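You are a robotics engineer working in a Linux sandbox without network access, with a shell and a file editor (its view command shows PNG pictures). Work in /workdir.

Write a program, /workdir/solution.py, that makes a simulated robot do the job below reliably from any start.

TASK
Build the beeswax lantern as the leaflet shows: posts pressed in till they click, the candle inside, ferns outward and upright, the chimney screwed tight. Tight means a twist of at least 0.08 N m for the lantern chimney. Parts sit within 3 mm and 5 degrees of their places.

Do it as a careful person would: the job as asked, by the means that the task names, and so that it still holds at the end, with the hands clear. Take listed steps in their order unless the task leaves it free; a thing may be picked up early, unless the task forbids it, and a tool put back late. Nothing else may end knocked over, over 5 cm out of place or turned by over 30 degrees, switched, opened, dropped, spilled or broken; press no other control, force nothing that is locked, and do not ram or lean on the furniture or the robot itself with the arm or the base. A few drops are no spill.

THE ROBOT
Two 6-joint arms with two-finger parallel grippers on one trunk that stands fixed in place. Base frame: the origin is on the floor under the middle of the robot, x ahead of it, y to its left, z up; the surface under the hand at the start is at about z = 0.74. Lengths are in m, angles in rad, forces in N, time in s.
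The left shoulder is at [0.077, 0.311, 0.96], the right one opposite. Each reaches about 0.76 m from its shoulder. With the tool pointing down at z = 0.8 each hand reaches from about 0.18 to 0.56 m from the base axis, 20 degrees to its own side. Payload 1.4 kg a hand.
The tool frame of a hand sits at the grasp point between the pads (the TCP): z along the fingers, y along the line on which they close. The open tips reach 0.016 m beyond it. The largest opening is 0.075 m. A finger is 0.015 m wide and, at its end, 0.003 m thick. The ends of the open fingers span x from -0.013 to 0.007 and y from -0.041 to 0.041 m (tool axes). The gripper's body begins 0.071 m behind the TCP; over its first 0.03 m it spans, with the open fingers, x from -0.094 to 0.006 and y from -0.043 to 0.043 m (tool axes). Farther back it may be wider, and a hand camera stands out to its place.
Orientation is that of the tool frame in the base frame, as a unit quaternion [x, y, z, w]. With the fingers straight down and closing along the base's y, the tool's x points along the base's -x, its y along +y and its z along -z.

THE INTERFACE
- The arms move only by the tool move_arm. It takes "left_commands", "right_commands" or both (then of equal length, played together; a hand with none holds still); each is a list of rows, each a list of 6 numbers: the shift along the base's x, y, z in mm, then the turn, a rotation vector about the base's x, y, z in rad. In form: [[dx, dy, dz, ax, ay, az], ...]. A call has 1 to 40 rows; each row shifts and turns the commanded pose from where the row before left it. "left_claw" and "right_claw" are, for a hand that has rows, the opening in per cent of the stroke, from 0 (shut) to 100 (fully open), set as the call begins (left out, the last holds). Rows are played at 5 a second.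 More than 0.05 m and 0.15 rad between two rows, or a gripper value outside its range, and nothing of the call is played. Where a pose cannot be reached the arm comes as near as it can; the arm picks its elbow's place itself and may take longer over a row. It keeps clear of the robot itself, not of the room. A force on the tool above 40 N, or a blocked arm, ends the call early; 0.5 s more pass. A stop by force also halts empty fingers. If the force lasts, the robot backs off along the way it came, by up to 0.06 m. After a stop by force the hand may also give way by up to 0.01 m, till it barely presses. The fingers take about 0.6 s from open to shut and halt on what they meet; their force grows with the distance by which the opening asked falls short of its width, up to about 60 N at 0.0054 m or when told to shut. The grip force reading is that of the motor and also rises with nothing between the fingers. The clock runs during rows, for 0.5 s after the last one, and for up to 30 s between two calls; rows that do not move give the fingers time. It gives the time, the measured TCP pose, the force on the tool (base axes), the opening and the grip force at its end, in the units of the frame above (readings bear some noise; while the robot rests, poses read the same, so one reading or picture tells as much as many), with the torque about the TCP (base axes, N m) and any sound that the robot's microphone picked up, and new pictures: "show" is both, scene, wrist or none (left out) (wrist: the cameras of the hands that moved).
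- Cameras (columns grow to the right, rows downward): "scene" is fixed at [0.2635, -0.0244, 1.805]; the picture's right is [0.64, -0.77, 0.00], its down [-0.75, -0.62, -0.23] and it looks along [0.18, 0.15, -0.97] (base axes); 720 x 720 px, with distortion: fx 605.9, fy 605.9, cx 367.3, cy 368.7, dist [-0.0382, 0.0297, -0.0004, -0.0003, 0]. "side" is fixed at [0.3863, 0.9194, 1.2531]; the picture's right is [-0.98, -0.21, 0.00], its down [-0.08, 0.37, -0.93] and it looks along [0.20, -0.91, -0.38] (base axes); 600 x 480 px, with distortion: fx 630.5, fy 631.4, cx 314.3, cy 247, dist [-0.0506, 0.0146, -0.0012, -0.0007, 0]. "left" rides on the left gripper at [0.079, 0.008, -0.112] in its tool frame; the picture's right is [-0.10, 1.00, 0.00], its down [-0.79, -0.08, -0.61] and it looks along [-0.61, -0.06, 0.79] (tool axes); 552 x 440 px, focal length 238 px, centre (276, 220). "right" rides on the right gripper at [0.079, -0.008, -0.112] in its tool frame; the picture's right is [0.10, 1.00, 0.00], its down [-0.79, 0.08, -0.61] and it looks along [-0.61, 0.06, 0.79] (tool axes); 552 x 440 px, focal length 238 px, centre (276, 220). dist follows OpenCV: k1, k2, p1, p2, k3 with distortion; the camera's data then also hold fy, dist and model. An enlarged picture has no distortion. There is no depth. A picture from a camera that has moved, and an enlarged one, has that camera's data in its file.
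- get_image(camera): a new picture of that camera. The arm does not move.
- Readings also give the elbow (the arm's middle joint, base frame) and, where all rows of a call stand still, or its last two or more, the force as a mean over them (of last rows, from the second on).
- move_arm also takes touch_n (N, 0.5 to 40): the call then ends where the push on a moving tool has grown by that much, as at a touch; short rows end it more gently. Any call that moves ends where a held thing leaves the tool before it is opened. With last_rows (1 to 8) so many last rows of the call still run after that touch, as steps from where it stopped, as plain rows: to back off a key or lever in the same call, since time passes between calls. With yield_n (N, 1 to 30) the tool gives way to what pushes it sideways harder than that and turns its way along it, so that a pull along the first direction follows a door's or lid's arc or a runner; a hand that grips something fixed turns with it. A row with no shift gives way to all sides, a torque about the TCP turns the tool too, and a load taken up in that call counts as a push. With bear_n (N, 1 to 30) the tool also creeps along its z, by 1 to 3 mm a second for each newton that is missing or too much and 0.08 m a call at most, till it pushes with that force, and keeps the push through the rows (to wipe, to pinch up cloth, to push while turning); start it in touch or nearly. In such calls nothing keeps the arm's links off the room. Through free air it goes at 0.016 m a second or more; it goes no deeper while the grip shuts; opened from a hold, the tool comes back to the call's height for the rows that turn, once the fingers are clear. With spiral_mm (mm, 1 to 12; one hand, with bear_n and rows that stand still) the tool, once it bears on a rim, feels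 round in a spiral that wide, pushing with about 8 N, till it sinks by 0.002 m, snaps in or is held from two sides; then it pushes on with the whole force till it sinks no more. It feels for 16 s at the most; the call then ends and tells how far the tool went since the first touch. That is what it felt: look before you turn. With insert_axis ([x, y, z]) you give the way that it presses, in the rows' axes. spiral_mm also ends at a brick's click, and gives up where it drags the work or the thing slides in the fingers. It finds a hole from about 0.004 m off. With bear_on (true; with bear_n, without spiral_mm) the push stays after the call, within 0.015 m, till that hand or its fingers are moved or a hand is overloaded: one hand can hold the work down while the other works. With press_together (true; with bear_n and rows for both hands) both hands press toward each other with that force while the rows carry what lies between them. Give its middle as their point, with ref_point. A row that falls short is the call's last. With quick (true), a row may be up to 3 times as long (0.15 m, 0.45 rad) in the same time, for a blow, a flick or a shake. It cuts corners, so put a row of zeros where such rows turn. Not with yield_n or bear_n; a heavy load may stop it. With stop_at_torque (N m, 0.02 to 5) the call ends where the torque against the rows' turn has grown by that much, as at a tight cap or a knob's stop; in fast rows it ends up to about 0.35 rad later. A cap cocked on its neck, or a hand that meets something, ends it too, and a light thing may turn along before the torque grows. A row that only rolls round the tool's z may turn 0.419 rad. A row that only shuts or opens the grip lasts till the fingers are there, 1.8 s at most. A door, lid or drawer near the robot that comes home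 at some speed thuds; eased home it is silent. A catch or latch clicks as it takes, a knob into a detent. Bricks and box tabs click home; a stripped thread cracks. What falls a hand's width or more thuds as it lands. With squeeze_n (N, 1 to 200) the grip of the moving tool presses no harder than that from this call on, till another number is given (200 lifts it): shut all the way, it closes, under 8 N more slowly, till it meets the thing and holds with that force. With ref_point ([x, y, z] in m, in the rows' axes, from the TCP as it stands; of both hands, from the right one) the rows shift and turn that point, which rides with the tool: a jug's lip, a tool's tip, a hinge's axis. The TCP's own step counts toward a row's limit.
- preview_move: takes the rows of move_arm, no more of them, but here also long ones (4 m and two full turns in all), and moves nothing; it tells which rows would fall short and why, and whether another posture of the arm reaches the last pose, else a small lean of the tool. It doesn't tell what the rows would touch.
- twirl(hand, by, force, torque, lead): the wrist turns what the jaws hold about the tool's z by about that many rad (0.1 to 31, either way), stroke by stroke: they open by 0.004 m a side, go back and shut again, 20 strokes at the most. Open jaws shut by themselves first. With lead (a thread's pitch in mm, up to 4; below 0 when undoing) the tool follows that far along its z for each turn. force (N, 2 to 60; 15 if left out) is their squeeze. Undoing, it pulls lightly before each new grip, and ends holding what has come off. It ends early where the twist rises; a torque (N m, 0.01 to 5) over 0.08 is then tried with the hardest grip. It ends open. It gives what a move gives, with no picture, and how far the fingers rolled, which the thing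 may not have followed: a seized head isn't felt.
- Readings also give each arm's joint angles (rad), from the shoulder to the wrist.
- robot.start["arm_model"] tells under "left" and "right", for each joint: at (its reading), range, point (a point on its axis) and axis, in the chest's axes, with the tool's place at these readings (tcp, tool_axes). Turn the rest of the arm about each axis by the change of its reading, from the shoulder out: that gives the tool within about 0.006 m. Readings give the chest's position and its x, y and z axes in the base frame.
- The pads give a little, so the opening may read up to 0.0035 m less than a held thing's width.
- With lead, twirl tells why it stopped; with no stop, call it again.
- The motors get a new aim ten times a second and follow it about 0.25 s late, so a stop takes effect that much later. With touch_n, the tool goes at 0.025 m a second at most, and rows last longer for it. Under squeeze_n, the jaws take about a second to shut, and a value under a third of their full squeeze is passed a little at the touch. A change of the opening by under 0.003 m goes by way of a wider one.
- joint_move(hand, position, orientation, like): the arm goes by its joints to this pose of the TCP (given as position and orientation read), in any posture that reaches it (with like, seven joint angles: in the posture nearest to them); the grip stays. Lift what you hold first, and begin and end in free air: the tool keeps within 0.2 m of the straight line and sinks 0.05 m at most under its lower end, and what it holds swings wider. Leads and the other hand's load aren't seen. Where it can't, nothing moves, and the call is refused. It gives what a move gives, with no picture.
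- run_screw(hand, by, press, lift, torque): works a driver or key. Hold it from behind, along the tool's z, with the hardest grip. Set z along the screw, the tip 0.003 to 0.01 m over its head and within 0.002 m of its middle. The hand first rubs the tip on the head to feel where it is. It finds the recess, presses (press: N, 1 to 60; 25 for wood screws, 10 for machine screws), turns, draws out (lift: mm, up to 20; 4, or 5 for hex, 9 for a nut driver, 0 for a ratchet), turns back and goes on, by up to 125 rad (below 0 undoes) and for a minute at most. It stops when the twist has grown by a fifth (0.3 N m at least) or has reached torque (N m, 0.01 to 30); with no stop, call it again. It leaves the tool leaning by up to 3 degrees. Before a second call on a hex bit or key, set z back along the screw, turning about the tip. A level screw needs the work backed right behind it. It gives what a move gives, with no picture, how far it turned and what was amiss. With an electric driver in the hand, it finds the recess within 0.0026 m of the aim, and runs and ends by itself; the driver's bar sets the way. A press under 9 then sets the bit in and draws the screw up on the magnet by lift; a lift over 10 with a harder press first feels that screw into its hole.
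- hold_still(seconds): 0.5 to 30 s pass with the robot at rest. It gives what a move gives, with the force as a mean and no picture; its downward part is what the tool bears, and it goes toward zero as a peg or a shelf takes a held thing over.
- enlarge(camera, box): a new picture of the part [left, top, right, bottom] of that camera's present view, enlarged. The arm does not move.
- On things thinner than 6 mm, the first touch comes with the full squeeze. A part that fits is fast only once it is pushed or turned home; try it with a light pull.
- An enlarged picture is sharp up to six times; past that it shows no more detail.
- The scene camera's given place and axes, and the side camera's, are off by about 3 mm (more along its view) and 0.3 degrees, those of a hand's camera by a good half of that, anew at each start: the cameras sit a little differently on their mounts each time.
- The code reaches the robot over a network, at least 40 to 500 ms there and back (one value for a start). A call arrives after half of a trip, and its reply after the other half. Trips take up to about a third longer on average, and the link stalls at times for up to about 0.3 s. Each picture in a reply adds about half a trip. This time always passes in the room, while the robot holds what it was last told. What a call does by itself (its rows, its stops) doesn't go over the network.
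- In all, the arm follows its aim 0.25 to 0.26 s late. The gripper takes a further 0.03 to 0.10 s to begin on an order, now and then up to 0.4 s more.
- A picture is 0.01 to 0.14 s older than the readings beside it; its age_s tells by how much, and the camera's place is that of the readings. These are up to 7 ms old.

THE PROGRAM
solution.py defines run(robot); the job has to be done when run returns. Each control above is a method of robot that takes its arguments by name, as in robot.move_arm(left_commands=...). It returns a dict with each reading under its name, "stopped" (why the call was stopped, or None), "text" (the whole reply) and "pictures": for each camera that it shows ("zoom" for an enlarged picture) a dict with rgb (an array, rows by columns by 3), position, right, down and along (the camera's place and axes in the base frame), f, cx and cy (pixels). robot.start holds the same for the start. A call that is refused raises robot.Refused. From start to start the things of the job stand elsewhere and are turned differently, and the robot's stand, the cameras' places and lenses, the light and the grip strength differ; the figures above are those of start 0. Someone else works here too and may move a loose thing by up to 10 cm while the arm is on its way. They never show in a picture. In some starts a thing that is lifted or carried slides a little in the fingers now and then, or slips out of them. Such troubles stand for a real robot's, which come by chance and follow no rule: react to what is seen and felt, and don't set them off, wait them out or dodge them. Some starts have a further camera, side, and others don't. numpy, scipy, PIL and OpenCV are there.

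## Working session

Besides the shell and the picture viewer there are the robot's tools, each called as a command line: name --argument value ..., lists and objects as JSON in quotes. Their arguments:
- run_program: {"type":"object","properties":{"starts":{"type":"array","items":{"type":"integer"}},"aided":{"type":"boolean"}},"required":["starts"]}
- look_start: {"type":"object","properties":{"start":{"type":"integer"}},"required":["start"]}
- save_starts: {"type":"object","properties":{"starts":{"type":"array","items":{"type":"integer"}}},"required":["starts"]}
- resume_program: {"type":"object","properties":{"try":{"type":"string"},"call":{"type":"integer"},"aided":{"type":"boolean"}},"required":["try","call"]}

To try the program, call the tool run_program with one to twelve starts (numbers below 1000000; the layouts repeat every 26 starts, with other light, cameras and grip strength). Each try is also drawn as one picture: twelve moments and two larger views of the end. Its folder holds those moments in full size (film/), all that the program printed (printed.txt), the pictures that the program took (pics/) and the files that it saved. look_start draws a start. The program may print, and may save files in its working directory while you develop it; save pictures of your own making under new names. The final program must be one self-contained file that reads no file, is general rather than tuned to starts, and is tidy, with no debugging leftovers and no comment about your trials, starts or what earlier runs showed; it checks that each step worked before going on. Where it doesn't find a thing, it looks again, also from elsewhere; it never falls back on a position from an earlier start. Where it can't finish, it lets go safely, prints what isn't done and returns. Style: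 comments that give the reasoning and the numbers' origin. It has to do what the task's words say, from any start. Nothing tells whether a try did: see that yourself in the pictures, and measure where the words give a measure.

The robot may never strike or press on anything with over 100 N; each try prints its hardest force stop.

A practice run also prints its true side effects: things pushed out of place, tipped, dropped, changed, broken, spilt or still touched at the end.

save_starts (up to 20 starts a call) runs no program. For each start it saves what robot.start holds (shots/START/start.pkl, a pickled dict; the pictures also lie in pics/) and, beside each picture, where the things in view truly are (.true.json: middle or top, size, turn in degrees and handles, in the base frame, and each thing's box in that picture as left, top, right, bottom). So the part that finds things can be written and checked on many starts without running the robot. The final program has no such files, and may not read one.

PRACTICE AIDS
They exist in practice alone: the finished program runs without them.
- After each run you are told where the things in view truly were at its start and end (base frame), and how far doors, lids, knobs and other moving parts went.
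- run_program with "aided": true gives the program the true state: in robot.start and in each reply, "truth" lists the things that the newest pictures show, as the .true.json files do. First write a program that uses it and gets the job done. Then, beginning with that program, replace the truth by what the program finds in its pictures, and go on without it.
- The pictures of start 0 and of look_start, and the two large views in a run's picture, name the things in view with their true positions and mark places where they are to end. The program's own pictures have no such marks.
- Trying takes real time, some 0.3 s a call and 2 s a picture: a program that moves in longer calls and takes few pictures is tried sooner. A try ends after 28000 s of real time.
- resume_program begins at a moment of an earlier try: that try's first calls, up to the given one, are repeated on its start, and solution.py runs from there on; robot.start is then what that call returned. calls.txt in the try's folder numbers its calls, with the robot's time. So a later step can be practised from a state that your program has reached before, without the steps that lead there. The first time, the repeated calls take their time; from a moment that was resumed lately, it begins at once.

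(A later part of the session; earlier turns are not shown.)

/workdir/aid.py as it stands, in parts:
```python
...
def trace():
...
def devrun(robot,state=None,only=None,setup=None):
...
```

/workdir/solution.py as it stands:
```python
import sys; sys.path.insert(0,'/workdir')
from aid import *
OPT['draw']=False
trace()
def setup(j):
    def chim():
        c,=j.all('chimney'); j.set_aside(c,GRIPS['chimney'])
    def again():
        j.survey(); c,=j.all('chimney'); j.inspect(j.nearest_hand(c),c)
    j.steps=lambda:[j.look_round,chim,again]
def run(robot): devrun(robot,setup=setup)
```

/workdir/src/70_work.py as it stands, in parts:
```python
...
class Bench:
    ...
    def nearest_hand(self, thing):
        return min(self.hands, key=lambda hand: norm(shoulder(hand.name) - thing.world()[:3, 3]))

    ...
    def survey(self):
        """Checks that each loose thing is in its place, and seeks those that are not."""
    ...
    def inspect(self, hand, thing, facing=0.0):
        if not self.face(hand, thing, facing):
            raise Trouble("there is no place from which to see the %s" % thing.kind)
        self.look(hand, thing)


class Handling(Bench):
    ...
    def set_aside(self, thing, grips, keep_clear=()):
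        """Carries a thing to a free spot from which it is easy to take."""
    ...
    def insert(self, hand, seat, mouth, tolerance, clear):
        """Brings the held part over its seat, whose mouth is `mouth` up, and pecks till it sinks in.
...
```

```bash
cd /workdir && sed -n 1,300p src/70_work.py
```

```text
# ---------------------------------------------------------------------------
# Handling things
# ---------------------------------------------------------------------------
# How well a pose is known, as standard deviations of shifts (m) and turns (rad).
RESTING = (0.001, 0.001, 0.0002, 0.002, 0.002, 0.01)        # a thing on the table, seen before
NUDGED = (0.012, 0.012, 0.0005, 0.004, 0.004, 0.1)          # one that may have been pushed
IN_SLOT = {"post": (0.0007, 0.0007, 0.0003, 0.015, 0.015, 0.015),       # a part in its holder,
           "pane": (0.0015, 0.0005, 0.0003, 0.04, 0.003, 0.008)}        # where it has room to lean
SLOT_DEPTH = {"post": 0.012, "pane": 0.02}
IN_HAND = (0.003, 0.001, 0.005, 0.003, 0.035, 0.003)        # a gripped part (tool axes), which may slide along the pads
GRASP_TOLERANCE = (0.0012, 0.0008, 0.0015, 0.02, 0.02, 0.02)
FOUND = 0.4         # the share of a thing's edges that a picture must show; a true match has 0.6 to 0.95
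AWKWARD = 2.0       # a way to carry a thing that costs more than this is avoided; see `Bench.strain`
RUBBING = 0.053     # the mean radius of a dragged thing's underside
ARM_SPRING = 150    # N a metre, sideways: the wrist's 10 N m a radian at a lever of 0.25 m
BERTH = 0.03        # the robot halts an arm about this far from the other one
DOWN = -UPRIGHT


def up(T, height):
    return shift(z=height) @ T


def corners_of(body):
    signs = np.array(list(itertools.product((-1, 1), repeat=3)))
    return np.vstack([apply(body.world() @ B, half * signs) for B, half in body.shape.bounds])


def turns(count):
    return [pose(rot_z(2 * np.pi * k / count)) for k in range(count)]


def cheapest(options):
    """Of tuples that begin with a cost, the one with the least."""
    return min(options, key=lambda option: option[0], default=(np.inf,))


def between_pads(part, across=IN_HAND[1]):
    """The spread of a held part's pose. The pads lay its y along the tool's; only the thin roof can droop between them."""
    spread = np.array([IN_HAND[0], across, *IN_HAND[2:]])
    if part.kind == "roof":
        spread[3:] = IN_HAND[4]
    else:
        y = part.T[:3, 1] * np.sign(part.T[1, 1])
        part.T = pose(rotation(np.cross(y, (0, 1, 0)))) @ part.T
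    back = part.T[:3, :3].T
    carry = np.block([[back, back @ np.cross(np.eye(3), part.T[:3, 3]).T], [np.zeros((3, 3)), back]])
    return carry @ np.diag(spread ** 2) @ carry.T


def tool_at(point, tilt, heading=0.0, pad=(0, 0, 0)):
    """The tool's pose that brings `pad` (tool axes) to a point; angles in degrees."""
    R = tool_axes(heading * DEG, tilt * DEG)
    return pose(R, point - R @ pad)


class Grip:
    """A way to hold a part: the tool's pose in the part's axes, and what goes with it.

    `dip` is how far the hand comes straight down onto the grip, `rise` how far it
    then lifts, and `cost` how much less this grip is liked than the best one.
    """

    def __init__(self, tool, width, opening, dip, rise, cost=0.0):
        self.tool, self.width, self.opening = tool, width, opening
        self.dip, self.rise, self.cost = dip, rise, cost
        self.release = min(opening, width + 0.009)


class Seat(Frame):
    """Where a part may go; `cost` tells how much less it is liked than the best place."""

    def __init__(self, T, parent, cost=0.0):
        super().__init__(T, parent)
        self.cost = cost


class Bench:
    """The two hands and the things on the table; seeing them, and moving among them."""

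    def __init__(self, robot):
        self.robot = robot
        self.hands = [Hand(robot, name) for name in SIDE]
        self.things = [Body("trunk", np.eye(4))]
        self.front_edge = None
        self.lookout = None
        self.berth = BERTH

    def other(self, hand):
        return self.hands[hand is self.hands[0]]

    def nearest_hand(self, thing):
        return min(self.hands, key=lambda hand: norm(shoulder(hand.name) - thing.world()[:3, 3]))

    def all(self, kind):
        return [thing for thing in self.things if thing.kind == kind]

    def family(self, body):
        """A body with all that rides on it."""
        return [thing for thing in self.things if body in thing.lineage()]

    def apart_from(self, *frames):
        return [thing for thing in self.things if not set(frames) & set(thing.lineage())]

    def limbs(self):
        return self.hands + [arm_body(hand) for hand in self.hands]

    def screens(self):
        return self.things + self.limbs()

    def skin(self, hand, opening=0.0):
        """Points all over a hand, opened at least so wide, and over what it holds, which may sag (tool axes)."""
        held = [apply(hand.held.T @ shift(z=-sag), hand.held.shape.skin()) for sag in (0, 0.006) if hand.held]
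        return np.vstack([gripper_skin(max(hand.opening, opening))] + held)

    def park(self, hand, swing=40):
        """Off to its side, where the arm hides nothing from the scene camera."""
        s, self.lookout = SIDE[hand.name], None
        T = shift(*shoulder(hand.name)) @ pose(rot_z(s * swing * DEG)) @ pose(tool_axes(0, 10 * DEG), (0.25, 0, 0.06))
        if gap(hand.T, T)[0] > 0.04:
            self.travel(hand, T)

    def travel(self, hand, T, claw=None):
        """Through free air to a true pose."""
        if Obstacles(self.apart_from(hand)).clearance(hand.T, self.skin(hand)) < 0.004:
            self.withdraw(hand)
        other, skin, ends = self.other(hand), self.skin(hand, claw or 0), (hand.q, hand.joints_near(T))
        # The robot halts an arm well short of the other, so that one gets as wide a berth as the way's ends allow.
        arm = [other, arm_body(other)]
        berth = min(map(Route(hand, Obstacles(arm, table=False), skin).clearance, ends)) - 0.015
        route = Route(hand, Obstacles(self.apart_from(hand) + arm, berth=max(berth, 0)), skin)
        corners = route.find(*ends)
        if corners is None:
            raise Trouble("no free way for the %s hand" % hand.name)
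        # The arm trails its command by a quarter second, so it goes slowly where it is near things.
        path, last, pace = [], hand.q, 0.03
        for q in route.steps(corners, 0.012):
            if abs((q - last) * Route.PACE).max() > pace:
                path.append(q)
                last, pace = q, np.interp(route.clearance(q), (0.015, 0.05), (0.03, 0.1))
        if not hand.follow(path + corners[-1:], claw=claw):
            raise Trouble("the %s hand was stopped on its way" % hand.name)
        # A row that falls a little short goes untold, but shifts the command.
        hand.regain_command()

    def withdraw(self, hand):
        """Straight up, till the hand and what it holds are clear of all else."""
        obstacles, skin, height = Obstacles(self.apart_from(hand)), self.skin(hand), 0.0
        while (height < 0.16 and obstacles.clearance(up(hand.T, height), skin) < 0.025
               and hand.ease(*hand.joints_for(up(hand.T, height + 0.01))) > -0.1):
            height += 0.01
        if height:
            hand.glide(up(hand.T, height), step=0.004)

    def strain(self, hand, T, heights, skin, obstacles, spare=0.0):
        """How awkward it is to be at these heights above T, the last of them 0; infinite if it can't be done."""
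        ease, room = 1.0, apply(T, PALM_SKIN)[:, 2].min() - TABLE - spare
        for height in heights:
            q, reach = hand.joints_for(up(T, height))
            ease = min(ease, hand.ease(q, reach))
            if ease < 0.025:
                return np.inf
        for height in reversed(heights):
            points = apply(up(T, height), skin)
            room = min(room, min(obstacles.distances(points).min(), arm_clearance(hand.name, q, obstacles, points)) - spare)
            if room < 0.001:
                return np.inf
        return np.interp(ease, (0.025, 0.1, 0.2, 0.3), (2.5, 0.45, 0.1, 0)) + max(0, 1 - room / 0.012) ** 2 + 0.05 * q[5] ** 2

    def vantage(self, eye, T, points, owner, screens, facing=0.0):
        """Takes an empty hand to where its camera sees the points round T; False if there is no such place.

        `facing` is the cosine that the line of sight should have with T's y axis.
        """
        target, options = T[:3, 3], []
        for heading, tilt, distance, aside in itertools.product(range(-105, 106, 15), (20, 35, 50, 65),
                                                                (0.13, 0.19, 0.26), (0, -0.45, 0.45)):
            # Beyond the fingertips, a little toward the camera's side, the view is free.
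            spot = (0.015, aside * (distance + 0.11), distance)
            place = tool_at(target, tilt, bearing(eye.name, target) / DEG + heading, spot)
            lens = (place @ eye.camera.T)[:3, 3]
            slant = max(0, facing - abs(unit(lens - target) @ T[:3, 1]))
            options.append((4 * distance + 0.4 * abs(aside) + 6 * slant ** 2, place, lens))
        obstacles, skin = Obstacles(screens, berth=self.berth), gripper_skin(FULL_OPENING)
        options.sort(key=lambda option: option[0])
        for _ in range(4):
            best = (np.inf,)
            for cost, place, lens in options:
                if cost < best[0]:
                    cost += self.strain(eye, place, (0,), skin, obstacles, spare=0.025)
                if cost < best[0]:
                    best = cheapest([best, (cost + 3 * (1 - unhidden(lens, points, screens, owner).mean()), place)])
            if len(best) == 1:
                break
            try:
                self.travel(eye, best[1], claw=FULL_OPENING)
                return True
            except Trouble:
                options = [option for option in options if gap(option[1], best[1])[0] > 0.08]
        self.park(eye)
        return False

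    def overviews(self):
        """Views of the table, each from elsewhere or with the arms elsewhere."""
        cameras = [name for name in ("scene", "side") if name in self.robot.start["pictures"]]
        for swing in (40, -15):
            for hand in self.hands:
                self.park(hand, swing)
            for name in cameras:
                picture = self.robot.get_image(camera=name)["pictures"][name]
                yield View(picture, Frame(camera_pose(picture)))
        for hand, swing in itertools.product(self.hands, (-30, 20)):
            if not hand.held:
                turn = pose(rot_z(SIDE[hand.name] * swing * DEG), shoulder(hand.name))
                self.travel(hand, turn @ pose(tool_axes(0, 5 * DEG), (0.25, 0, 0.1)), claw=FULL_OPENING)
                yield hand.view()
                self.park(hand)

    def survey(self):
        """Checks that each loose thing is in its place, and seeks those that are not."""
        sought = [thing for thing in self.things if thing.parent is None and thing.kind in CUES]
        for view in self.overviews():
            chart = Chart(view)
            if self.front_edge is None:
                self.front_edge = chart.front_edge()
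            if not self.all("leaflet"):
                self.things += [Body("leaflet", T) for T in [chart.leaflet()] if T is not None]
            for search in (False, True):
                for thing in list(sought):
                    family, others, before = self.family(thing), self.apart_from(*sought) + self.limbs(), thing.T
                    if search:
                        score = chart.find(thing, family, others)
                    else:
                        score = chart.match(thing, family, self.screens(), before, surveyed(thing), 12)[0] - 0.15
                    # The grain of the table top matches the rest's few thin bars more easily.
                    score -= 0.2 * (thing.kind == "roof rest")
                    distance, angle = gap(before, thing.T)
                    # What a hand's camera has measured from close by is finer than this view.
                    if score < FOUND or distance < 0.008 and angle < 0.1:
                        thing.T = before
                    if score >= FOUND:
                        thing.doubt = surveyed(thing)
                        sought.remove(thing)
            # The roof may hide its rest altogether, and an empty holder is of no more use.
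            sought_parts = [thing for thing in sought if thing.kind in GRIPS or len(self.family(thing)) > 1]
            if not sought_parts:
                return
        raise Trouble("the %s is nowhere to be seen" % sought_parts[0].kind)

    def look(self, hand, thing):
        """Measures how the hand stands to a thing, and corrects both."""
        root = thing.lineage()[-1]
        views = [hand.view(), hand.view(corners_of(thing))]
        loose = {part: IN_SLOT[part.kind] for part in self.family(root) if part is not root and root.kind in PITCH}
        best = (np.inf,)
        for doubt, frame in ((root.doubt, hand), (root.doubt, root), (NUDGED, root)):
            fit = Fit(views, self.family(root), self.screens(), {hand: hand.spread(), root: doubt, **loose}).locate(frame)
            for part in loose:
                if fit.support([part])[0] < 0.6 and fit.support([part])[1] > 20:
                    fit.locate(part)
            share = min(fit.support([thing])[0], fit.support()[0])
            if -share < best[0] - 0.08:
                best = (-share, fit, [frame.T for frame in fit.frames])
            fit.undo()
            if share > 0.7:
                break
        _, fit, poses = best
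        if -best[0] < FOUND:
            raise Trouble("the %s is not where it was" % thing.kind)
        for frame, T in zip(fit.frames, poses):
            frame.T = T
        hand.learn(fit)
        root.doubt = fit.doubt(root) + np.diag(np.square(RESTING))

    def face(self, hand, thing, facing=0.0):
        """Takes an empty hand to where it sees a thing; False if there is no such place."""
        other, points = self.other(hand), apply(thing.world(), thing.shape.points[::3])
        T = pose(thing.world()[:3, :3], corners_of(thing).mean(0))
        return self.vantage(hand, T, points, thing, self.things + [other, arm_body(other)], facing)

    def inspect(self, hand, thing, facing=0.0):
        if not self.face(hand, thing, facing):
            raise Trouble("there is no place from which to see the %s" % thing.kind)
        self.look(hand, thing)


class Handling(Bench):
    """Taking, carrying, dragging and inserting."""

    def choose(self, thing, grips, seats, height):
        """The easiest way to carry a thing to a seat, which it enters from `height` above.

        Returns its cost, the hand, the grip, the turn of the thing's axes (one
        that its symmetry allows) to which the grip refers, and the seat.
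        """
        obstacles = Obstacles(self.apart_from(thing), table=False)
        symmetry, best = turns(SYMMETRY[thing.kind]), (np.inf,)
        held = thing.parent in self.hands
        for hand, grip in [(thing.parent, thing.parent.grip)] if held else itertools.product(self.hands, grips):
            if grip.cost >= best[0]:
```

```bash
cd /workdir && sed -n 301,600p src/70_work.py
```

```text
                continue
            skin, heights = gripper_skin(grip.opening), (max(grip.dip, grip.rise), 0)
            pick = (0.0, np.eye(4)) if held else cheapest(
                (self.strain(hand, thing.world() @ turn @ grip.tool, heights, skin, obstacles), turn) for turn in symmetry)
            if pick[0] + grip.cost < best[0]:
                skin = gripper_skin(grip.release)
                place = cheapest((self.strain(hand, seat.world() @ grip.tool, (height, 0), skin, obstacles) + seat.cost, seat)
                                 for seat in seats)
                best = cheapest([best, (pick[0] + place[0] + grip.cost, hand, grip, pick[1], place[-1])])
        return best

    def reach_for(self, hand, thing, grip):
        """Brings the open fingers round a thing, looking from afar and from close by."""
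        def grasp(height, aside=0.0):
            return up(thing.world() @ grip.tool @ shift(y=aside), height)

        self.park(self.other(hand))
        self.travel(hand, grasp(grip.dip + 0.01) @ shift(z=-0.03), claw=grip.opening)
        self.look(hand, thing)
        hand.glide(grasp(grip.dip))
        self.look(hand, thing)
        # The camera's mount is 1.5 mm in doubt; a fingertip that has to enter a slot may land beside it.
        for aside in np.array([0, 0, 0.8, -0.8, 0, 1.6, -1.6, 2.4, -2.4]) / 1000:
            hand.steer(hand, grasp(grip.dip, aside), GRASP_TOLERANCE, tries=6)
            hand.glide(grasp(0, aside), step=0.004)
            if hand.T[2, 3] < grasp(0.006)[2, 3]:
                hand.steer(hand, grasp(0, aside), GRASP_TOLERANCE, tries=4)
                return
            hand.glide(grasp(grip.dip, aside))
        raise Trouble("the fingers do not get round the %s" % thing.kind)

    def pinch(self, hand, thing, grip, squeeze=200):
        hand.wait(6, claw=0.0, squeeze_n=squeeze)
        # The pads give by up to 3.5 mm.
        if not max(EMPTY, grip.width - 0.0045) < hand.opening < grip.width + 0.004:
            self.let_go(hand, grip)
            raise Trouble("the fingers missed the %s" % thing.kind)

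    def take(self, hand, thing, grip):
        self.reach_for(hand, thing, grip)
        self.pinch(hand, thing, grip)
        if thing.parent and thing.parent.kind in PITCH:
            thing.slot = Seat(thing.T, thing.parent)
        hand.hold(thing, grip)
        # The fingers bring it to their middle.
        thing.T = shift(y=-(thing.T @ grip.tool)[1, 3]) @ thing.T
        lifted = up(hand.T, grip.rise)
        hand.glide(lifted, step=0.004)
        # The soft arm falls short under the load, and makes that up by aiming higher.
        short = lifted[2, 3] - hand.T[2, 3]
        if short > 0.004:
            hand.glide(up(lifted, short), step=0.004)

    def let_go(self, hand, grip, rise=True):
        """Takes the strain off, opens and rises."""
        hand.play([hand.q] * 2)
        hand.release()
        hand.wait(3, claw=grip.release)
        if rise:
            hand.glide(up(hand.T, grip.dip + 0.004), step=0.005)

    def free_spots(self, thing, keep_clear=()):
        """Places on the table where a thing may wait, within easy reach of a hand."""
        obstacles = Obstacles(self.apart_from(thing, *self.all("trunk")) + list(keep_clear), table=False)
        radius, here = abs(thing.shape.points[:, :2]).max(), thing.world()[:3, 3]
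        grid = np.array(list(itertools.product(np.arange(max(self.front_edge + radius + 0.03, 0.26), 0.65, 0.02),
                                               np.arange(-0.44, 0.45, 0.02), [TABLE + 0.01])))
        room = obstacles.distances(grid, 0.2) - radius * 1.2
        spots = []
        for name in SIDE:
            costs = (((norm(grid - shoulder(name), axis=1) - 0.5) / 0.1) ** 2 + norm(grid - here, axis=1)
                     + np.maximum(0, 1 - room / 0.06) ** 2 * 2 + np.where(room < 0.02, np.inf, 0))
            for _ in range(8):
                k = costs.argmin()
                spots += [Seat(standing(*grid[k, :2], bearing(name, grid[k]) + turn), None, costs[k]) for turn in (0, -0.5, 0.5)]
                costs[norm(grid - grid[k], axis=1) < 0.05] = np.inf
        return spots

    def set_aside(self, thing, grips, keep_clear=()):
        """Carries a thing to a free spot from which it is easy to take."""
        cost, *plan = self.choose(thing, grips, self.free_spots(thing, keep_clear), 0.03)
        if cost == np.inf:
            raise Trouble("the %s is out of reach" % thing.kind)
        hand, grip, turn, spot = plan
        if not hand.held:
            thing.T = thing.T @ turn
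            self.take(hand, thing, grip)
        self.travel(hand, up(spot.T, 0.03) @ inverse(thing.T))
        # The soft arm takes up the 6 mm by which it aims too low.
        self.lower(hand, spot, 0.004, 0.004)
        self.lower(hand, spot, -0.006)
        self.let_go(hand, grip)
        thing.T, thing.doubt = standing(*thing.T[:2, 3], yaw_of(thing.T)), surveyed(thing)

    def put_down(self, hand):
        """Returns what a hand holds to the slot that it came from, or sets it aside."""
        part = hand.held
        if part.slot is None:
            return self.set_aside(part, [hand.grip])
        self.insert(hand, part.slot, SLOT_DEPTH[part.kind], (0.0008, 0.0006, 0.0015, 0.02, 0.02, 0.015), 0.028)
        self.let_go(hand, hand.grip)
        part.T, part.parent = part.slot.T, part.slot.parent

    def fetch(self, thing, grips, seats, height):
        """Takes a thing so that it can go to one of the seats; one that is too far for that is first brought nearer."""
        cost, *plan = self.choose(thing, grips, seats, height)
        if cost > AWKWARD and thing.kind in CUES:
            self.set_aside(thing, grips)
            cost, *plan = self.choose(thing, grips, seats, height)
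        if cost == np.inf:
            raise Trouble("the %s can't be brought to its place" % thing.kind)
        hand, grip, turn, seat = plan
        if not hand.held:
            thing.T = thing.T @ turn
            self.take(hand, thing, grip)
        return hand, seat

    def hold_for(self, thing, grips, goal):
        """The easiest hold by which an empty hand can slide a thing to a pose: its cost, the hand and the grip."""
        obstacles = Obstacles([other for other in self.things if other is not thing], table=False)
        best = (np.inf,)
        for hand, grip in itertools.product(self.hands, grips):
            cost, skin = np.inf if hand.held else grip.cost, gripper_skin(grip.width)
            for part in (0, 1, 0.5):
                if cost < best[0]:
                    cost += self.strain(hand, between(thing.T, goal, part) @ grip.tool, (grip.dip, 0), skin, obstacles)
            best = cheapest([best, (cost, hand, grip)])
        return best

    def best_goal(self, thing, grips, goals, effort):
        """Of poses, each with a cost, the best to slide a thing to; `effort` tells how hard it is to go on from there."""
        obstacles, skin, start, best = Obstacles(self.apart_from(thing), table=False), thing.shape.skin(0.02), thing.T, (np.inf,)
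        obstacles.halves[:, 2] += 0.05      # only the outlines count
        options = []
        for cost, T in goals:
            room = min(obstacles.clearance(between(start, T, part), skin) for part in (0.2, 0.4, 0.6, 0.8, 1))
            if room > -0.01:
                options.append((cost + (max(0, 0.022 - room) / 0.006) ** 2, T))
        for cost, T in sorted(options, key=lambda option: option[0]):
            if cost < best[0]:
                cost += self.hold_for(thing, grips, T)[0] / 3
            if cost < best[0]:
                thing.T = T
                best = cheapest([best, (cost + effort(), T)])
                thing.T = start
        if len(best) == 1:
            raise Trouble("the %s is out of reach" % thing.kind)
        return best[1]

    def drag(self, thing, grips, goal, force, down):
        """Slides a thing over the table toward a pose, against about `force` N of friction.

        The fingertips press it `down` and pinch it; a grip of no width is a hook.
        Where no one hold serves all the way, it goes a part of it.
        """
        for goal in [between(thing.T, goal, part) for part in (1, 0.6, 0.3)]:
            cost, *plan = self.hold_for(thing, grips, goal)
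            if cost < np.inf:
                break
        else:
            raise Trouble("the %s can't be drawn nearer" % thing.kind)
        hand, grip = plan
        self.reach_for(hand, thing, grip)
        hand.play([hand.yielding(hand.q, DOWN * down, hand.T[:3, 3])] * 2)
        if grip.width:
            self.pinch(hand, thing, grip)
        start, level, loaded, most = thing.T, hand.T[2, 3], False, force + 2.5
        hand.hold(thing, grip)

        def left_to(T):
            """The shift and the turn to a pose; the turn as an arc at the friction's mean radius."""
            now = thing.world()
            return np.append(T[:2, 3] - now[:2, 3], RUBBING * wrap(yaw_of(T) - yaw_of(now)))

        # It goes in legs of 0.05 m. What one falls short by tells how much more force the next needs.
        for _ in range(math.ceil(norm(left_to(goal)) / 0.05) + 3):
            now, way = thing.world(), left_to(goal)
            # Fingers that work their way up and off the thing need a new hold.
            if norm(way[:2]) < 0.008 and abs(way[2]) < RUBBING * 5 * DEG or hand.T[2, 3] > level + 0.003:
                break
            way *= min(1, 0.05 / norm(way))
            count, path = max(3, math.ceil(max(norm(way[:2]) / 0.005, abs(way[2]) / 0.002))), []
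            for k in range(0 if loaded else -3, count + 1):
                gone, push = way * max(k, 0) / count, unit(way) * force * min(1, (k + 4) / 4)
                T = pose(rot_z(yaw_of(now) - yaw_of(start) + gone[2] / RUBBING) @ start[:3, :3], (*now[:2, 3] + gone[:2], start[2, 3]))
                path.append(hand.yielding(hand.joints_for(T @ inverse(thing.T))[0], (push[0], push[1], -down), T[:3, 3],
                                          UPRIGHT * RUBBING * push[2]))
            # An arm that trails its command by over 0.11 m counts as blocked, and is let slack.
            loaded = hand.play(path + path[-1:])
            if "out of reach" in hand.reply["text"]:
                break
            force = np.clip(force + left_to(T) @ unit(way) * ARM_SPRING, 0.5, most) if loaded else force * 0.95
        self.let_go(hand, grip)
        thing.T = pose(rot_z(yaw_of(thing.T) - yaw_of(start)) @ start[:3, :3], (*thing.T[:2, 3], start[2, 3]))
        thing.doubt = NUDGED
        self.withdraw(hand)
        self.look(hand, thing)

    def sight(self, hand, seat, mouth):
        """Measures the held part in the hand, and the hand over the seat."""
        part, root = hand.held, seat.lineage()[-1]
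        half = abs(part.shape.points[:, :2]).max(0) + 0.008
        region = apply(seat.world(), [(*(half * corner), mouth + z) for corner in CORNERS for z in (-0.012, 0.025)])
        eyes = [eye for eye in (self.lookout, hand) if eye]
        views = {eye: [eye.view(), eye.view(region, 140)] for eye in eyes}
        everything, spread = sum(views.values(), []), between_pads(part)
        joint = Fit(everything, self.family(root) + [part], self.screens(),
                    {part: spread, root: root.doubt, **{eye: eye.spread() for eye in eyes}})
        for eye in eyes:
            fit = Fit(views[eye], self.family(root), self.screens(), {eye: eye.spread(), root: root.doubt}).locate(eye)
            if fit.support()[0] < FOUND:
                joint.undo()
                raise Trouble("the %s is not where it was" % root.kind)
        for tries, wider in ((30, 1), (90, 9)):
            fit = Fit(views[hand], [part], self.screens(), {part: spread * wider}).locate(part, tries)
            if self.lookout:
                # The hand's own camera has fixed it across the pads; the lookout sees it along them.
                fit = Fit(everything, [part], self.screens(), {part: between_pads(part, 0.0002) * wider}).locate(part, tries)
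            if fit.support()[0] > FOUND + 0.1:
                break
        if fit.support()[0] < FOUND:
            joint.undo()
            raise Trouble("the %s has moved in the fingers" % part.kind)
        joint.refine((0.001, 0.0007))
        for eye in eyes:
            eye.learn(joint)
        root.doubt = RESTING

    def insert(self, hand, seat, mouth, tolerance, clear):
        """Brings the held part over its seat, whose mouth is `mouth` up, and pecks till it sinks in.

        The joints land up to a millimetre off at random, so the first pecks all aim
        at the measured place; later ones feel round it.
        """
        part, entrance = hand.held, up(seat.world(), mouth)
        self.travel(hand, up(entrance, clear) @ inverse(part.T))
        lowered = Body("hand", seat.world() @ inverse(part.T), shape=hand.shape)
        screens = self.apart_from(part) + [hand, arm_body(hand), lowered, arm_body(hand, hand.joints_for(lowered.T)[0])]
        eye, foot = self.other(hand), part.shape.points[part.shape.points[:, 2] < 0.02][::2]
        self.lookout = eye if self.vantage(eye, entrance, apply(up(entrance, 0.005), foot), None, screens, 0.75) else None
        self.sight(hand, seat, mouth)
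        self.lower(hand, seat, mouth + 0.012, 0.006)
        around = [(0, 0)] * 4 + [(2, 0), (-2, 0), (0, 1.5), (0, -1.5), (0, 0), (0, 0), (3.5, 0), (-3.5, 0), (0, 2.5), (0, -2.5)]
        rim = 0.0
        for attempt, offset in enumerate(around):
            def aim(z):
                return up(seat.world(), mouth + z) @ shift(*np.multiply(offset, tolerance[:2]))

            if attempt % 2 == 0 or abs(rim) > 0.0018:
                hand.steer(part, aim(0.005 + max(rim, 0)), np.multiply(tolerance, 2), tries=4)
                self.sight(hand, seat, mouth)
            hand.steer(part, aim(0.002), tolerance, tries=6)
            hand.steer(part, aim(-0.005), tolerance, tries=1)
            rim = self.above(hand, seat) - mouth
            if hand.clicked or rim < -min(0.0025, mouth / 2) and self.sink(hand, seat):
                return
        raise Trouble("the %s does not go in" % part.kind)

    def sink(self, hand, seat):
        """Lowers a part that has entered in growing steps, as long as it follows; else lifts it back."""
        entered, step = self.above(hand, seat), 0.006
        while self.above(hand, seat) > 0.004:
            aim = max(0.001, self.above(hand, seat) - step)
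            self.lower(hand, seat, aim, 0.003)
            if not hand.clicked and (self.above(hand, seat) > aim + 0.003 or lean_of(hand.held.world()) > 0.05):
                self.lower(hand, seat, entered + 0.008, 0.004)
                return False
            step = min(0.022, step * 1.6)
        return True

    def above(self, hand, seat):
        """How high the held part is above its seat."""
        return (inverse(seat.world()) @ hand.held.world())[2, 3]

    def lower(self, hand, seat, height, step=0.002):
        hand.glide(up(seat.world(), height) @ inverse(hand.held.T), step=step)

    def press(self, hand, seat, newtons):
        """Presses the held part down on its seat, or pulls at it if `newtons` is below 0."""
        q = hand.joints_for(up(seat.world(), self.above(hand, seat)) @ inverse(hand.held.T))[0]
        hand.play([hand.yielding(q, DOWN * newtons, hand.T[:3, 3])] * 3)

    def gauge(self, eyes, part, seat):
        """How high a part stands above its seat, as these hands' cameras see it; infinite if it isn't there."""
        root = seat.lineage()[-1]
        views = [view for eye in eyes for view in (eye.view(), eye.view(corners_of(part)))]
        free = {root: RESTING, part: (0.0005, 0.0005, 0.003, 0.01, 0.01, 0.01), **{eye: eye.spread() for eye in eyes}}
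        fit = Fit(views, self.family(root), self.screens(), free).locate(part)
        # The level edges have to be there too: an empty groove's upright ones look like a pane's.
        if min(fit.support([part])[0], fit.support([part], level=True)[0] + 0.1) < FOUND:
            fit.undo()
            return np.inf
        return (inverse(seat.T) @ part.T)[2, 3]
```

```bash
cd /workdir && cat src/40_hand.py src/50_paths.py
```

```text
# ---------------------------------------------------------------------------
# A hand: where it truly is, and how to move it finely
# ---------------------------------------------------------------------------
class Trouble(Exception):
    """A step did not work."""


class Calibration:
    """A Kalman filter on what sets the true hand apart from its readings.

    The state holds six joint offsets, the shift and tilt of the arm's foot,
    four joints' give under their load, a shift at the tool, and a small rest
    that holds only near the present posture.
    """
    SPREAD = np.array([0.003, 0.008, 0.008, 0.035, 0.03, 0.03] + [0.01, 0.01, 0.007] + [0.011] * 3
                      + [0.0006, 0.0006, 0.003, 0.003] + [0.0015] * 3 + [0.0008] * 3 + [0.003] * 3)
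    GIVE = np.array([0.0007, 0.0003, 0.003, 0.002])     # rad per N m at joints 2 to 5
    PLAY = np.array([0.0023, 0, 0, 0, 0.0008, 0.0005])  # joints whose weight does not take up their play

    def __init__(self, name):
        self.name = name
        self.state = np.zeros(len(self.SPREAD))
        self.state[12:16] = self.GIVE
        self.doubt = np.diag(self.SPREAD ** 2)
        self.slack = np.zeros(6)

    def terms(self, q):
        T, points, axes = chain(self.name, q)
        back = T[:3, :3].T
        J = block_diag(back, back) @ jacobian(self.name, q)
        masses = [(1.2, (points[1] + points[2]) / 2, 2), (1.2, (points[2] + points[3]) / 2, 3),
                  (0.85, points[4], 5), (0.7, apply(T, (-0.04, 0, -0.11)), 6)]
        load = [sum(np.cross(at - points[j], (0, 0, -9.81 * kg)) @ axes[j] for kg, at, joints in masses if joints > j)
                for j in range(1, 5)]
        lever = np.cross(np.eye(3), T[:3, 3] - (0.42, 0.1 * SIDE[self.name], 0.85)).T
        foot = np.block([[back, back @ lever], [np.zeros((3, 3)), back]])
        return np.hstack([J, foot, J[:, 1:5] * load, np.eye(6)[:, :3], np.eye(6)]), J

    def slack_after(self, turn):
        return np.clip(self.slack - turn, -self.PLAY, self.PLAY)

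    def moved(self, turn):
        """The joints turned: the play is taken up, and the local rest fades."""
        self.slack = self.slack_after(turn)
        stays = math.exp(-norm(turn) / 0.5)
        self.state[-6:] *= stays
        self.doubt[-6:] *= stays
        self.doubt[:, -6:] *= stays
        self.doubt[-6:, -6:] += np.diag(self.SPREAD[-6:] ** 2) * (1 - stays ** 2)

    def error(self, q, slack):
        X, J = self.terms(q)
        return X @ self.state + J @ slack

    def spread(self, q):
        X = self.terms(q)[0]
        return X @ self.doubt @ X.T

    def learn(self, q, error, doubt):
        """Takes over an error measured by a fit that began from this filter's own guess."""
        self.doubt[-6:, -6:] += np.diag(self.SPREAD[-6:] ** 2) * 0.2
        X = self.terms(q)[0]
        S = X @ self.doubt @ X.T
        gain = self.doubt @ X.T @ np.linalg.inv(S)
        self.state += gain @ (error - self.error(q, self.slack))
        self.doubt -= gain @ (S - doubt) @ gain.T


class Hand(Body):
    """A hand as a body at its true pose, with its readings and its command."""
    margin = 0.002
    # The joints' stiffness (N m/rad: torque over deflection in the readings), how far
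    # friction holds each behind its command, and how much that lag scatters (rad).
    STIFFNESS = np.array([80.0, 80.0, 80.0, 10.0, 10.0, 10.0])
    LAG = np.array([0.003, 0.0105, 0.0055, 0.0035, 0.0047, 0.004])
    JERK = np.array([0.0015, 0.003, 0.0023, 0.002, 0.0017, 0.002])

    def __init__(self, robot, name):
        super().__init__("hand", np.eye(4), shape=PALM)
        self.robot, self.name = robot, name
        self.calibration = Calibration(name)
        self.q = None
        self.held = self.grip = None        # the part in the fingers, and how it is held
        self.clicked = False
        self.note(robot.start)
        self.regain_command()
        self.misplaced = []
        # The camera's place on the hand, as its data give it.
        turn = {"left": (-0.4958, -0.5467, 1.6017), "right": (-0.5336, -0.4831, 1.4159)}[name]
        self.camera = Frame(pose(rotation(turn), (0.079, 0.0077 * SIDE[name], -0.1123)), self)

    def note(self, reply):
        self.reply = reply
        self.opening = reply[self.name + "_gripper_width"]
        self.shape = gripper_shape(self.opening)
        self.force = np.array(reply[self.name + "_wrist_force"])
        # A post snaps into its socket and pops out of it.
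        heard = " ".join(line for line in reply["text"].splitlines() if line.startswith("heard"))
        self.clicked = "snap" in heard or self.clicked and "pop" not in heard
        # The joint angles are the finest reading of the pose; the third of the seven is a dummy.
        self.note_joints(np.delete(reply[self.name + "_joint angles"], 2))

    def note_joints(self, q):
        if self.q is not None:
            self.calibration.moved(q - self.q)
        self.q, self.read = q, forward(self.name, q)
        self.T = self.read @ nudge(self.calibration.error(q, self.calibration.slack))

    def hold(self, thing, grip):
        thing.attach(self)
        self.held, self.grip, self.clicked = thing, grip, False

    def release(self):
        thing, self.held = self.held, None
        if thing:
            thing.attach(None)
        return thing

    def spread(self):
        return self.calibration.spread(self.q)

    def learn(self, fit):
        self.calibration.learn(self.q, step_of(inverse(self.read) @ self.T), fit.doubt(self))

    def joints_for(self, T):
        """What the joints will read when the hand is truly at T, and the reach to spare."""
        read = T
        for _ in range(2):
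            q = solve_joints(self.name, read)[0]
            read = T @ inverse(nudge(self.calibration.error(q, self.calibration.slack_after(q - self.q))))
        return solve_joints(self.name, read)

    def joint_high(self):
        """The joints' upper ends as they read.

        Joint 4 meets its stop early by its offset, and the readings go wrong when it is pressed
        against it. The offset counts twice, as the filter puts a share of it on other terms.
        """
        return JOINT_HIGH - np.eye(6)[3] * 2 * max(0.0, self.calibration.state[3])

    def ease(self, q, spare):
        """How far joint angles lie inside the arm's range, in rad; 0.1 m of spare reach counts as 1 rad."""
        return min((q - JOINT_LOW).min(), (self.joint_high() - q).min(), spare * 10)

    def joints_near(self, T):
        """Joint angles for a true pose; where the arm is too short for it, the hand leans outward about its TCP."""
        across = rot_z(bearing(self.name, T[:3, 3]))[:, 1]
        for lean in np.arange(0, 0.2, 0.005):
            q, spare = self.joints_for(pose(rotation(-lean * across) @ T[:3, :3], T[:3, 3]))
            if q[3] < self.joint_high()[3] - 0.015 and spare > 0.002:
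                break
        return np.minimum(within_range(self.name, q), self.joint_high())

    def view(self, points=None, least=100):
        """A picture from this hand's camera: all of it, or enlarged round the points."""
        if points is None:
            picture = self.robot.get_image(camera=self.name)["pictures"][self.name]
        else:
            local = apply(inverse(self.camera.world()), points)
            pixels = local[:, :2] / np.maximum(local[:, 2:], 0.02) * 238 + (276, 220)
            picture = zoom(self.robot, self.name, pixels, (552, 440), least)
        # The camera's data carry the readings to a further decimal, apart from a constant shift.
        C = camera_pose(picture)
        self.misplaced.append(C[:3, 3] - (self.read @ self.camera.T)[:3, 3])
        C[:3, 3] -= np.mean(self.misplaced, 0)
        self.note_joints(solve_joints(self.name, C @ inverse(self.camera.T))[0])
        return View(picture, self.camera)

    def play(self, path, claw=None, **options):
        """Plays commanded joint angles, one set a row; False if the call was stopped."""
        rows = [self.command]
        for B in [forward(self.name, within_range(self.name, q)) for q in path]:
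            distance, angle = gap(rows[-1], B)
            # A row may span 0.05 m and 0.15 rad at the most.
            count, A = max(1, math.ceil(max(distance / 0.045, angle / 0.14))), rows[-1]
            rows += [between(A, B, (k + 1) / count) for k in range(count)]
        for first in range(1, len(rows), 40):
            call = {self.name + "_commands": [self.row_to(T) for T in rows[first:first + 40]], **options}
            if claw is not None:
                call[self.name + "_claw"] = float(np.clip(claw / FULL_OPENING * 100, 0, 100))
            try:
                self.note(self.robot.move_arm(**call))
            except self.robot.Refused as refusal:
                self.regain_command()
                raise Trouble("a move was refused: %s" % refusal)
            halted = self.reply["stopped"] or "out of reach" in self.reply["text"]
            if halted:
                self.regain_command()
                if "other arm" in self.reply["text"]:
                    raise Trouble("the arms are in each other's way")
            if self.held and self.grip.width and self.opening < EMPTY:
                thing = self.release()
                thing.T = settled(thing)
                raise Trouble("the %s slipped out of the fingers" % thing.kind)
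            if halted:
                return False
        return True

    def row_to(self, T):
        """The next row. The robot counts in tenths of a mm, so the command is kept as it is rounded."""
        way = (T[:3, 3] - self.command[:3, 3]).round(4)
        turn = rotation_vector(T[:3, :3] @ self.command[:3, :3].T).round(4)
        self.command = pose(rotation(turn) @ self.command[:3, :3], self.command[:3, 3] + way)
        return [*(way * 1000).tolist(), *turn.tolist()]

    def regain_command(self):
        """Rows add to the last command, which no reading tells; a move to a given pose sets it anew."""
        reply, self.command = self.reply, self.read
        try:
            self.note(self.robot.joint_move(hand=self.name, position=self.read[:3, 3].tolist(),
                                            orientation=Rotation.from_matrix(self.read[:3, :3]).as_quat().tolist(),
                                            like=np.insert(self.q, 2, 0).tolist()))
        except self.robot.Refused:
            pass    # The robot puts the command of a stopped call close to the measured pose.
        self.reply = reply

    def aim(self):
        return solve_joints(self.name, self.command)[0]

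    def wait(self, rows=2, **options):
        return self.play([self.aim()] * rows, **options)

    def follow(self, path, **options):
        """Goes through joint angles, with each joint's command ahead by its friction's lag."""
        path = np.array([self.q] + list(path))
        lead, rows = np.clip(self.aim() - self.q, -self.LAG, self.LAG), []
        for step, q in zip(np.diff(path, axis=0), path[1:]):
            # A joint that hardly moves keeps its lead; one that moves needs all of it.
            lead = np.clip(lead + step * 6, -self.LAG, self.LAG)
            rows.append(q + lead)
        return self.play(rows + rows[-1:], **options)

    def glide(self, T, step=0.006, **options):
        """A straight move to a true pose, by `step` m a row."""
        distance, angle = gap(self.T, T)
        count = max(1, math.ceil(max(distance, angle * 0.2) / step))
        return self.follow([self.joints_near(between(self.T, T, (k + 1) / count)) for k in range(count)], **options)

    def steer(self, frame, goal, tolerance, tries=10):
        """Brings a frame that rides with the hand to within `tolerance` (goal's axes) of a pose.

        Each joint that is moved lands a little at random, so only those are moved
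        whose gain is worth more than their scatter.
        """
        scale = block_diag(goal[:3, :3].T, goal[:3, :3].T) / np.array(tolerance)[:, None]
        for attempt in range(tries + 1):
            now = frame.world()
            error = scale @ np.concatenate([goal[:3, 3] - now[:3, 3], rotation_vector(goal[:3, :3] @ now[:3, :3].T)])
            if abs(error).max() < 1 or attempt == tries:
                break
            J = jacobian(self.name, self.q)
            J[:3] += np.cross(J[3:].T, now[:3, 3] - self.read[:3, 3]).T
            J = scale @ J
            scatter = norm(J, axis=0) ** 2 * self.JERK ** 2
            options = []
            for used in itertools.product((0, 1), repeat=6):
                if any(used):
                    A = J * used
                    turn = np.linalg.solve(A.T @ A + np.eye(6) * 400, A.T @ error)
                    options.append((norm(A @ turn - error) ** 2 + 0.5 * scatter @ used, turn))
            turn = min(options, key=lambda option: option[0])[1]
            way, lead = np.sign(turn), self.aim() - self.q
            # A joint that sticks though it has its usual lead keeps what it has.
            lead = np.where(way == 0, lead * 0.5, way * np.maximum(self.LAG, way * lead))
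            if not self.play([self.q + turn + lead] * 2):
                return False
        return abs(error).max() < 1

    def yielding(self, q, force, point, torque=0.0):
        """The command that presses with `force` at a point (base frame) while the joints stay at q."""
        T = forward(self.name, q)
        wrench = np.concatenate([force, np.cross(point - T[:3, 3], force) + torque])
        return q + jacobian(self.name, q).T @ wrench / self.STIFFNESS


# ---------------------------------------------------------------------------
# Keeping clear of things
# ---------------------------------------------------------------------------
class Obstacles:
    """The bounds of some bodies, and the table. Those of an arm count as nearer by `berth`."""

    def __init__(self, bodies, table=True, berth=0.0):
        bounds = [(body.world() @ B, half, berth * (body.kind in ("hand", "arm"))) for body in bodies for B, half in body.shape.bounds]
        if table:
            bounds.append((shift(0.5, 0, TABLE - 0.5), (2, 2, 0.5), 0.0))
        poses, self.halves, self.berths = (np.array(column) for column in zip(*bounds))
        self.middles, self.axes = poses[:, :3, 3], poses[:, :3, :3]

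    def distances(self, points, far=0.05):
        """Each point's distance from the nearest bound (below 0 inside), up to `far`."""
        middle = (points.min(0) + points.max(0)) / 2
        off = abs(np.einsum("sji,sj->si", self.axes, middle - self.middles)) - self.halves
        near = norm(np.maximum(off, 0), axis=1) - self.berths < norm(points - middle, axis=1).max() + far
        if not near.any():
            return np.full(len(points), far)
        off = abs((points[None] - self.middles[near, None]) @ self.axes[near]) - self.halves[near, None]
        outside = np.sqrt(np.square(np.maximum(off, 0)).sum(2)) - self.berths[near, None]
        return np.minimum((outside + np.minimum(off.max(2), 0)).min(0), far)

    def clearance(self, T, skin):
        return self.distances(apply(T, skin)).min()


def arm_line(name, q):
    """The arm's middle line: shoulder, elbow, the crook from which the forearm runs straight, and both wrist joints."""
    _, points, axes = chain(name, q)
    crook = points[3] - 0.21 * rotation(axes[2] * FOREARM_BEND) @ unit(points[3] - points[2])
    return np.insert(points[1:5], 2, crook, 0)


def arm_body(hand, q=None):
    """A hand's upper arm, forearm and wrist as a body; the links are about 0.07 m thick."""
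    joints = arm_line(hand.name, hand.q if q is None else q)
    shape = Shape()
    for a, b in zip(joints, joints[1:]):
        along = unit(b - a)
        across = unit(np.cross(along, (0.3, 1, 0.1)))
        T = pose(np.column_stack([along, across, np.cross(along, across)]), a)
        extent = (-0.04, norm(b - a) + 0.04), span(0, 0.04), span(0, 0.04)
        shape.bound(*extent, T)
        shape.solids.append(block(*extent).moved(T))
    return Body("arm", np.eye(4), shape=shape)


def arm_clearance(name, q, obstacles, skin):
    """How far the forearm stays from the obstacles, and the hand's skin (base frame) from its own upper arm."""
    top, elbow, crook, wrist, _ = arm_line(name, q)
    forearm, upper_arm = np.vstack([elbow, np.linspace(crook, wrist, 5)]), np.linspace(top, elbow, 7)
    return min(obstacles.distances(forearm, 0.1).min() - 0.045, norm(skin[::6, None] - upper_arm, axis=2).min() - 0.05)


class Route:
    """Finds joint angles that lead a hand, and what it holds, round the obstacles."""
    WANTED = 0.025          # room for the arm's trailing and for a held thing's sway
    NEEDED = 0.012
    PACE = np.array([1.6, 1.6, 1.6, 1.2, 1.0, 0.8])     # how much each joint's turn moves the hand

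    def __init__(self, hand, obstacles, skin):
        self.name, self.obstacles, self.range = hand.name, obstacles, (JOINT_LOW + 0.05, hand.joint_high() - 0.05)
        self.skin = apply(inverse(hand.read) @ hand.T, skin)

    def clearance(self, q):
        skin = apply(forward(self.name, q), self.skin)
        return min(self.obstacles.distances(skin).min(), arm_clearance(self.name, q, self.obstacles, skin))

    def steps(self, corners, pace):
        path = []
        for a, b in zip(corners, corners[1:]):
            count = max(1, math.ceil(abs((b - a) * self.PACE).max() / pace))
            path += [a + (b - a) * (k + 1) / count for k in range(count)]
        return path

    def cost(self, corners, limit):
        """Length plus crowding, and the least clearance."""
        total, least = sum(abs((b - a) * self.PACE).max() for a, b in zip(corners, corners[1:])), 1.0
        for q in self.steps(corners, 0.06):
            if total > limit:
                break
            room = self.clearance(q)
            least = min(least, room)
            total += max(0.0, 1 - room / self.WANTED) ** 2 * 3
        return total, least

    def raised(self, q, height):
        """The posture with the wrist higher, drawn in where the arm is too short for that."""
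        T = forward(self.name, q)
        inward = np.append(unit(shoulder(self.name)[:2] - T[:2, 3]), 0)
        for pull in np.arange(0, 0.3, 0.01):
            higher, spare = solve_joints(self.name, shift(*(UPRIGHT * height + inward * pull)) @ T)
            if spare > 0.005:
                return np.clip(higher, *self.range)
        return q

    def find(self, start, end):
        """The corners of a path, or None. Detours are tried first, then varied at random."""
        needed = min(self.NEEDED, self.clearance(start) - 0.002, self.clearance(end) - 0.002)
        best, cost, least = None, np.inf, -1.0
        for up, down in [(0, 0), (0.05, 0.05), (0.11, 0.11), (0.11, 0), (0, 0.11), (0.17, 0.17)]:
            corners = [start, self.raised(start, up), self.raised(end, down), end]
            outcome = self.cost(corners, cost)
            if outcome[0] < cost:
                best, (cost, least) = corners, outcome
        chance = np.random.default_rng(0)
        for attempt in range(400):
            if least >= needed:
                return best
            corners = list(best)
            k = 1 + attempt % 2
            varied = corners[k] + chance.normal(size=6) / self.PACE * chance.choice((0.08, 0.2, 0.4))
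            corners[k] = np.clip(varied, *self.range)
            corners[k][2] = max(corners[k][2], FOREARM_BEND + 0.2)
            outcome = self.cost(corners, cost)
            if outcome[0] < cost:
                best, (cost, least) = corners, outcome
        return best if least > min(needed, 0.006) else None
```

```bash
cd /workdir && cat > e37.py <<'EOF'
import sys; sys.path.insert(0,'/workdir')
from aid import *
OPT['draw']=False
trace()
def chim(j):
    c,=j.all('chimney'); j.set_aside(c,GRIPS['chimney'])
def again(j):
    j.survey(); c,=j.all('chimney'); j.inspect(j.nearest_hand(c),c)
Job.chim=chim; Job.again=again
Job.steps=lambda j:[j.look_round,j.bring_base,j.chim,j.again]
def run(robot): devrun(robot)
EOF
cp e37.py solution.py
```

```text
(no output)
```

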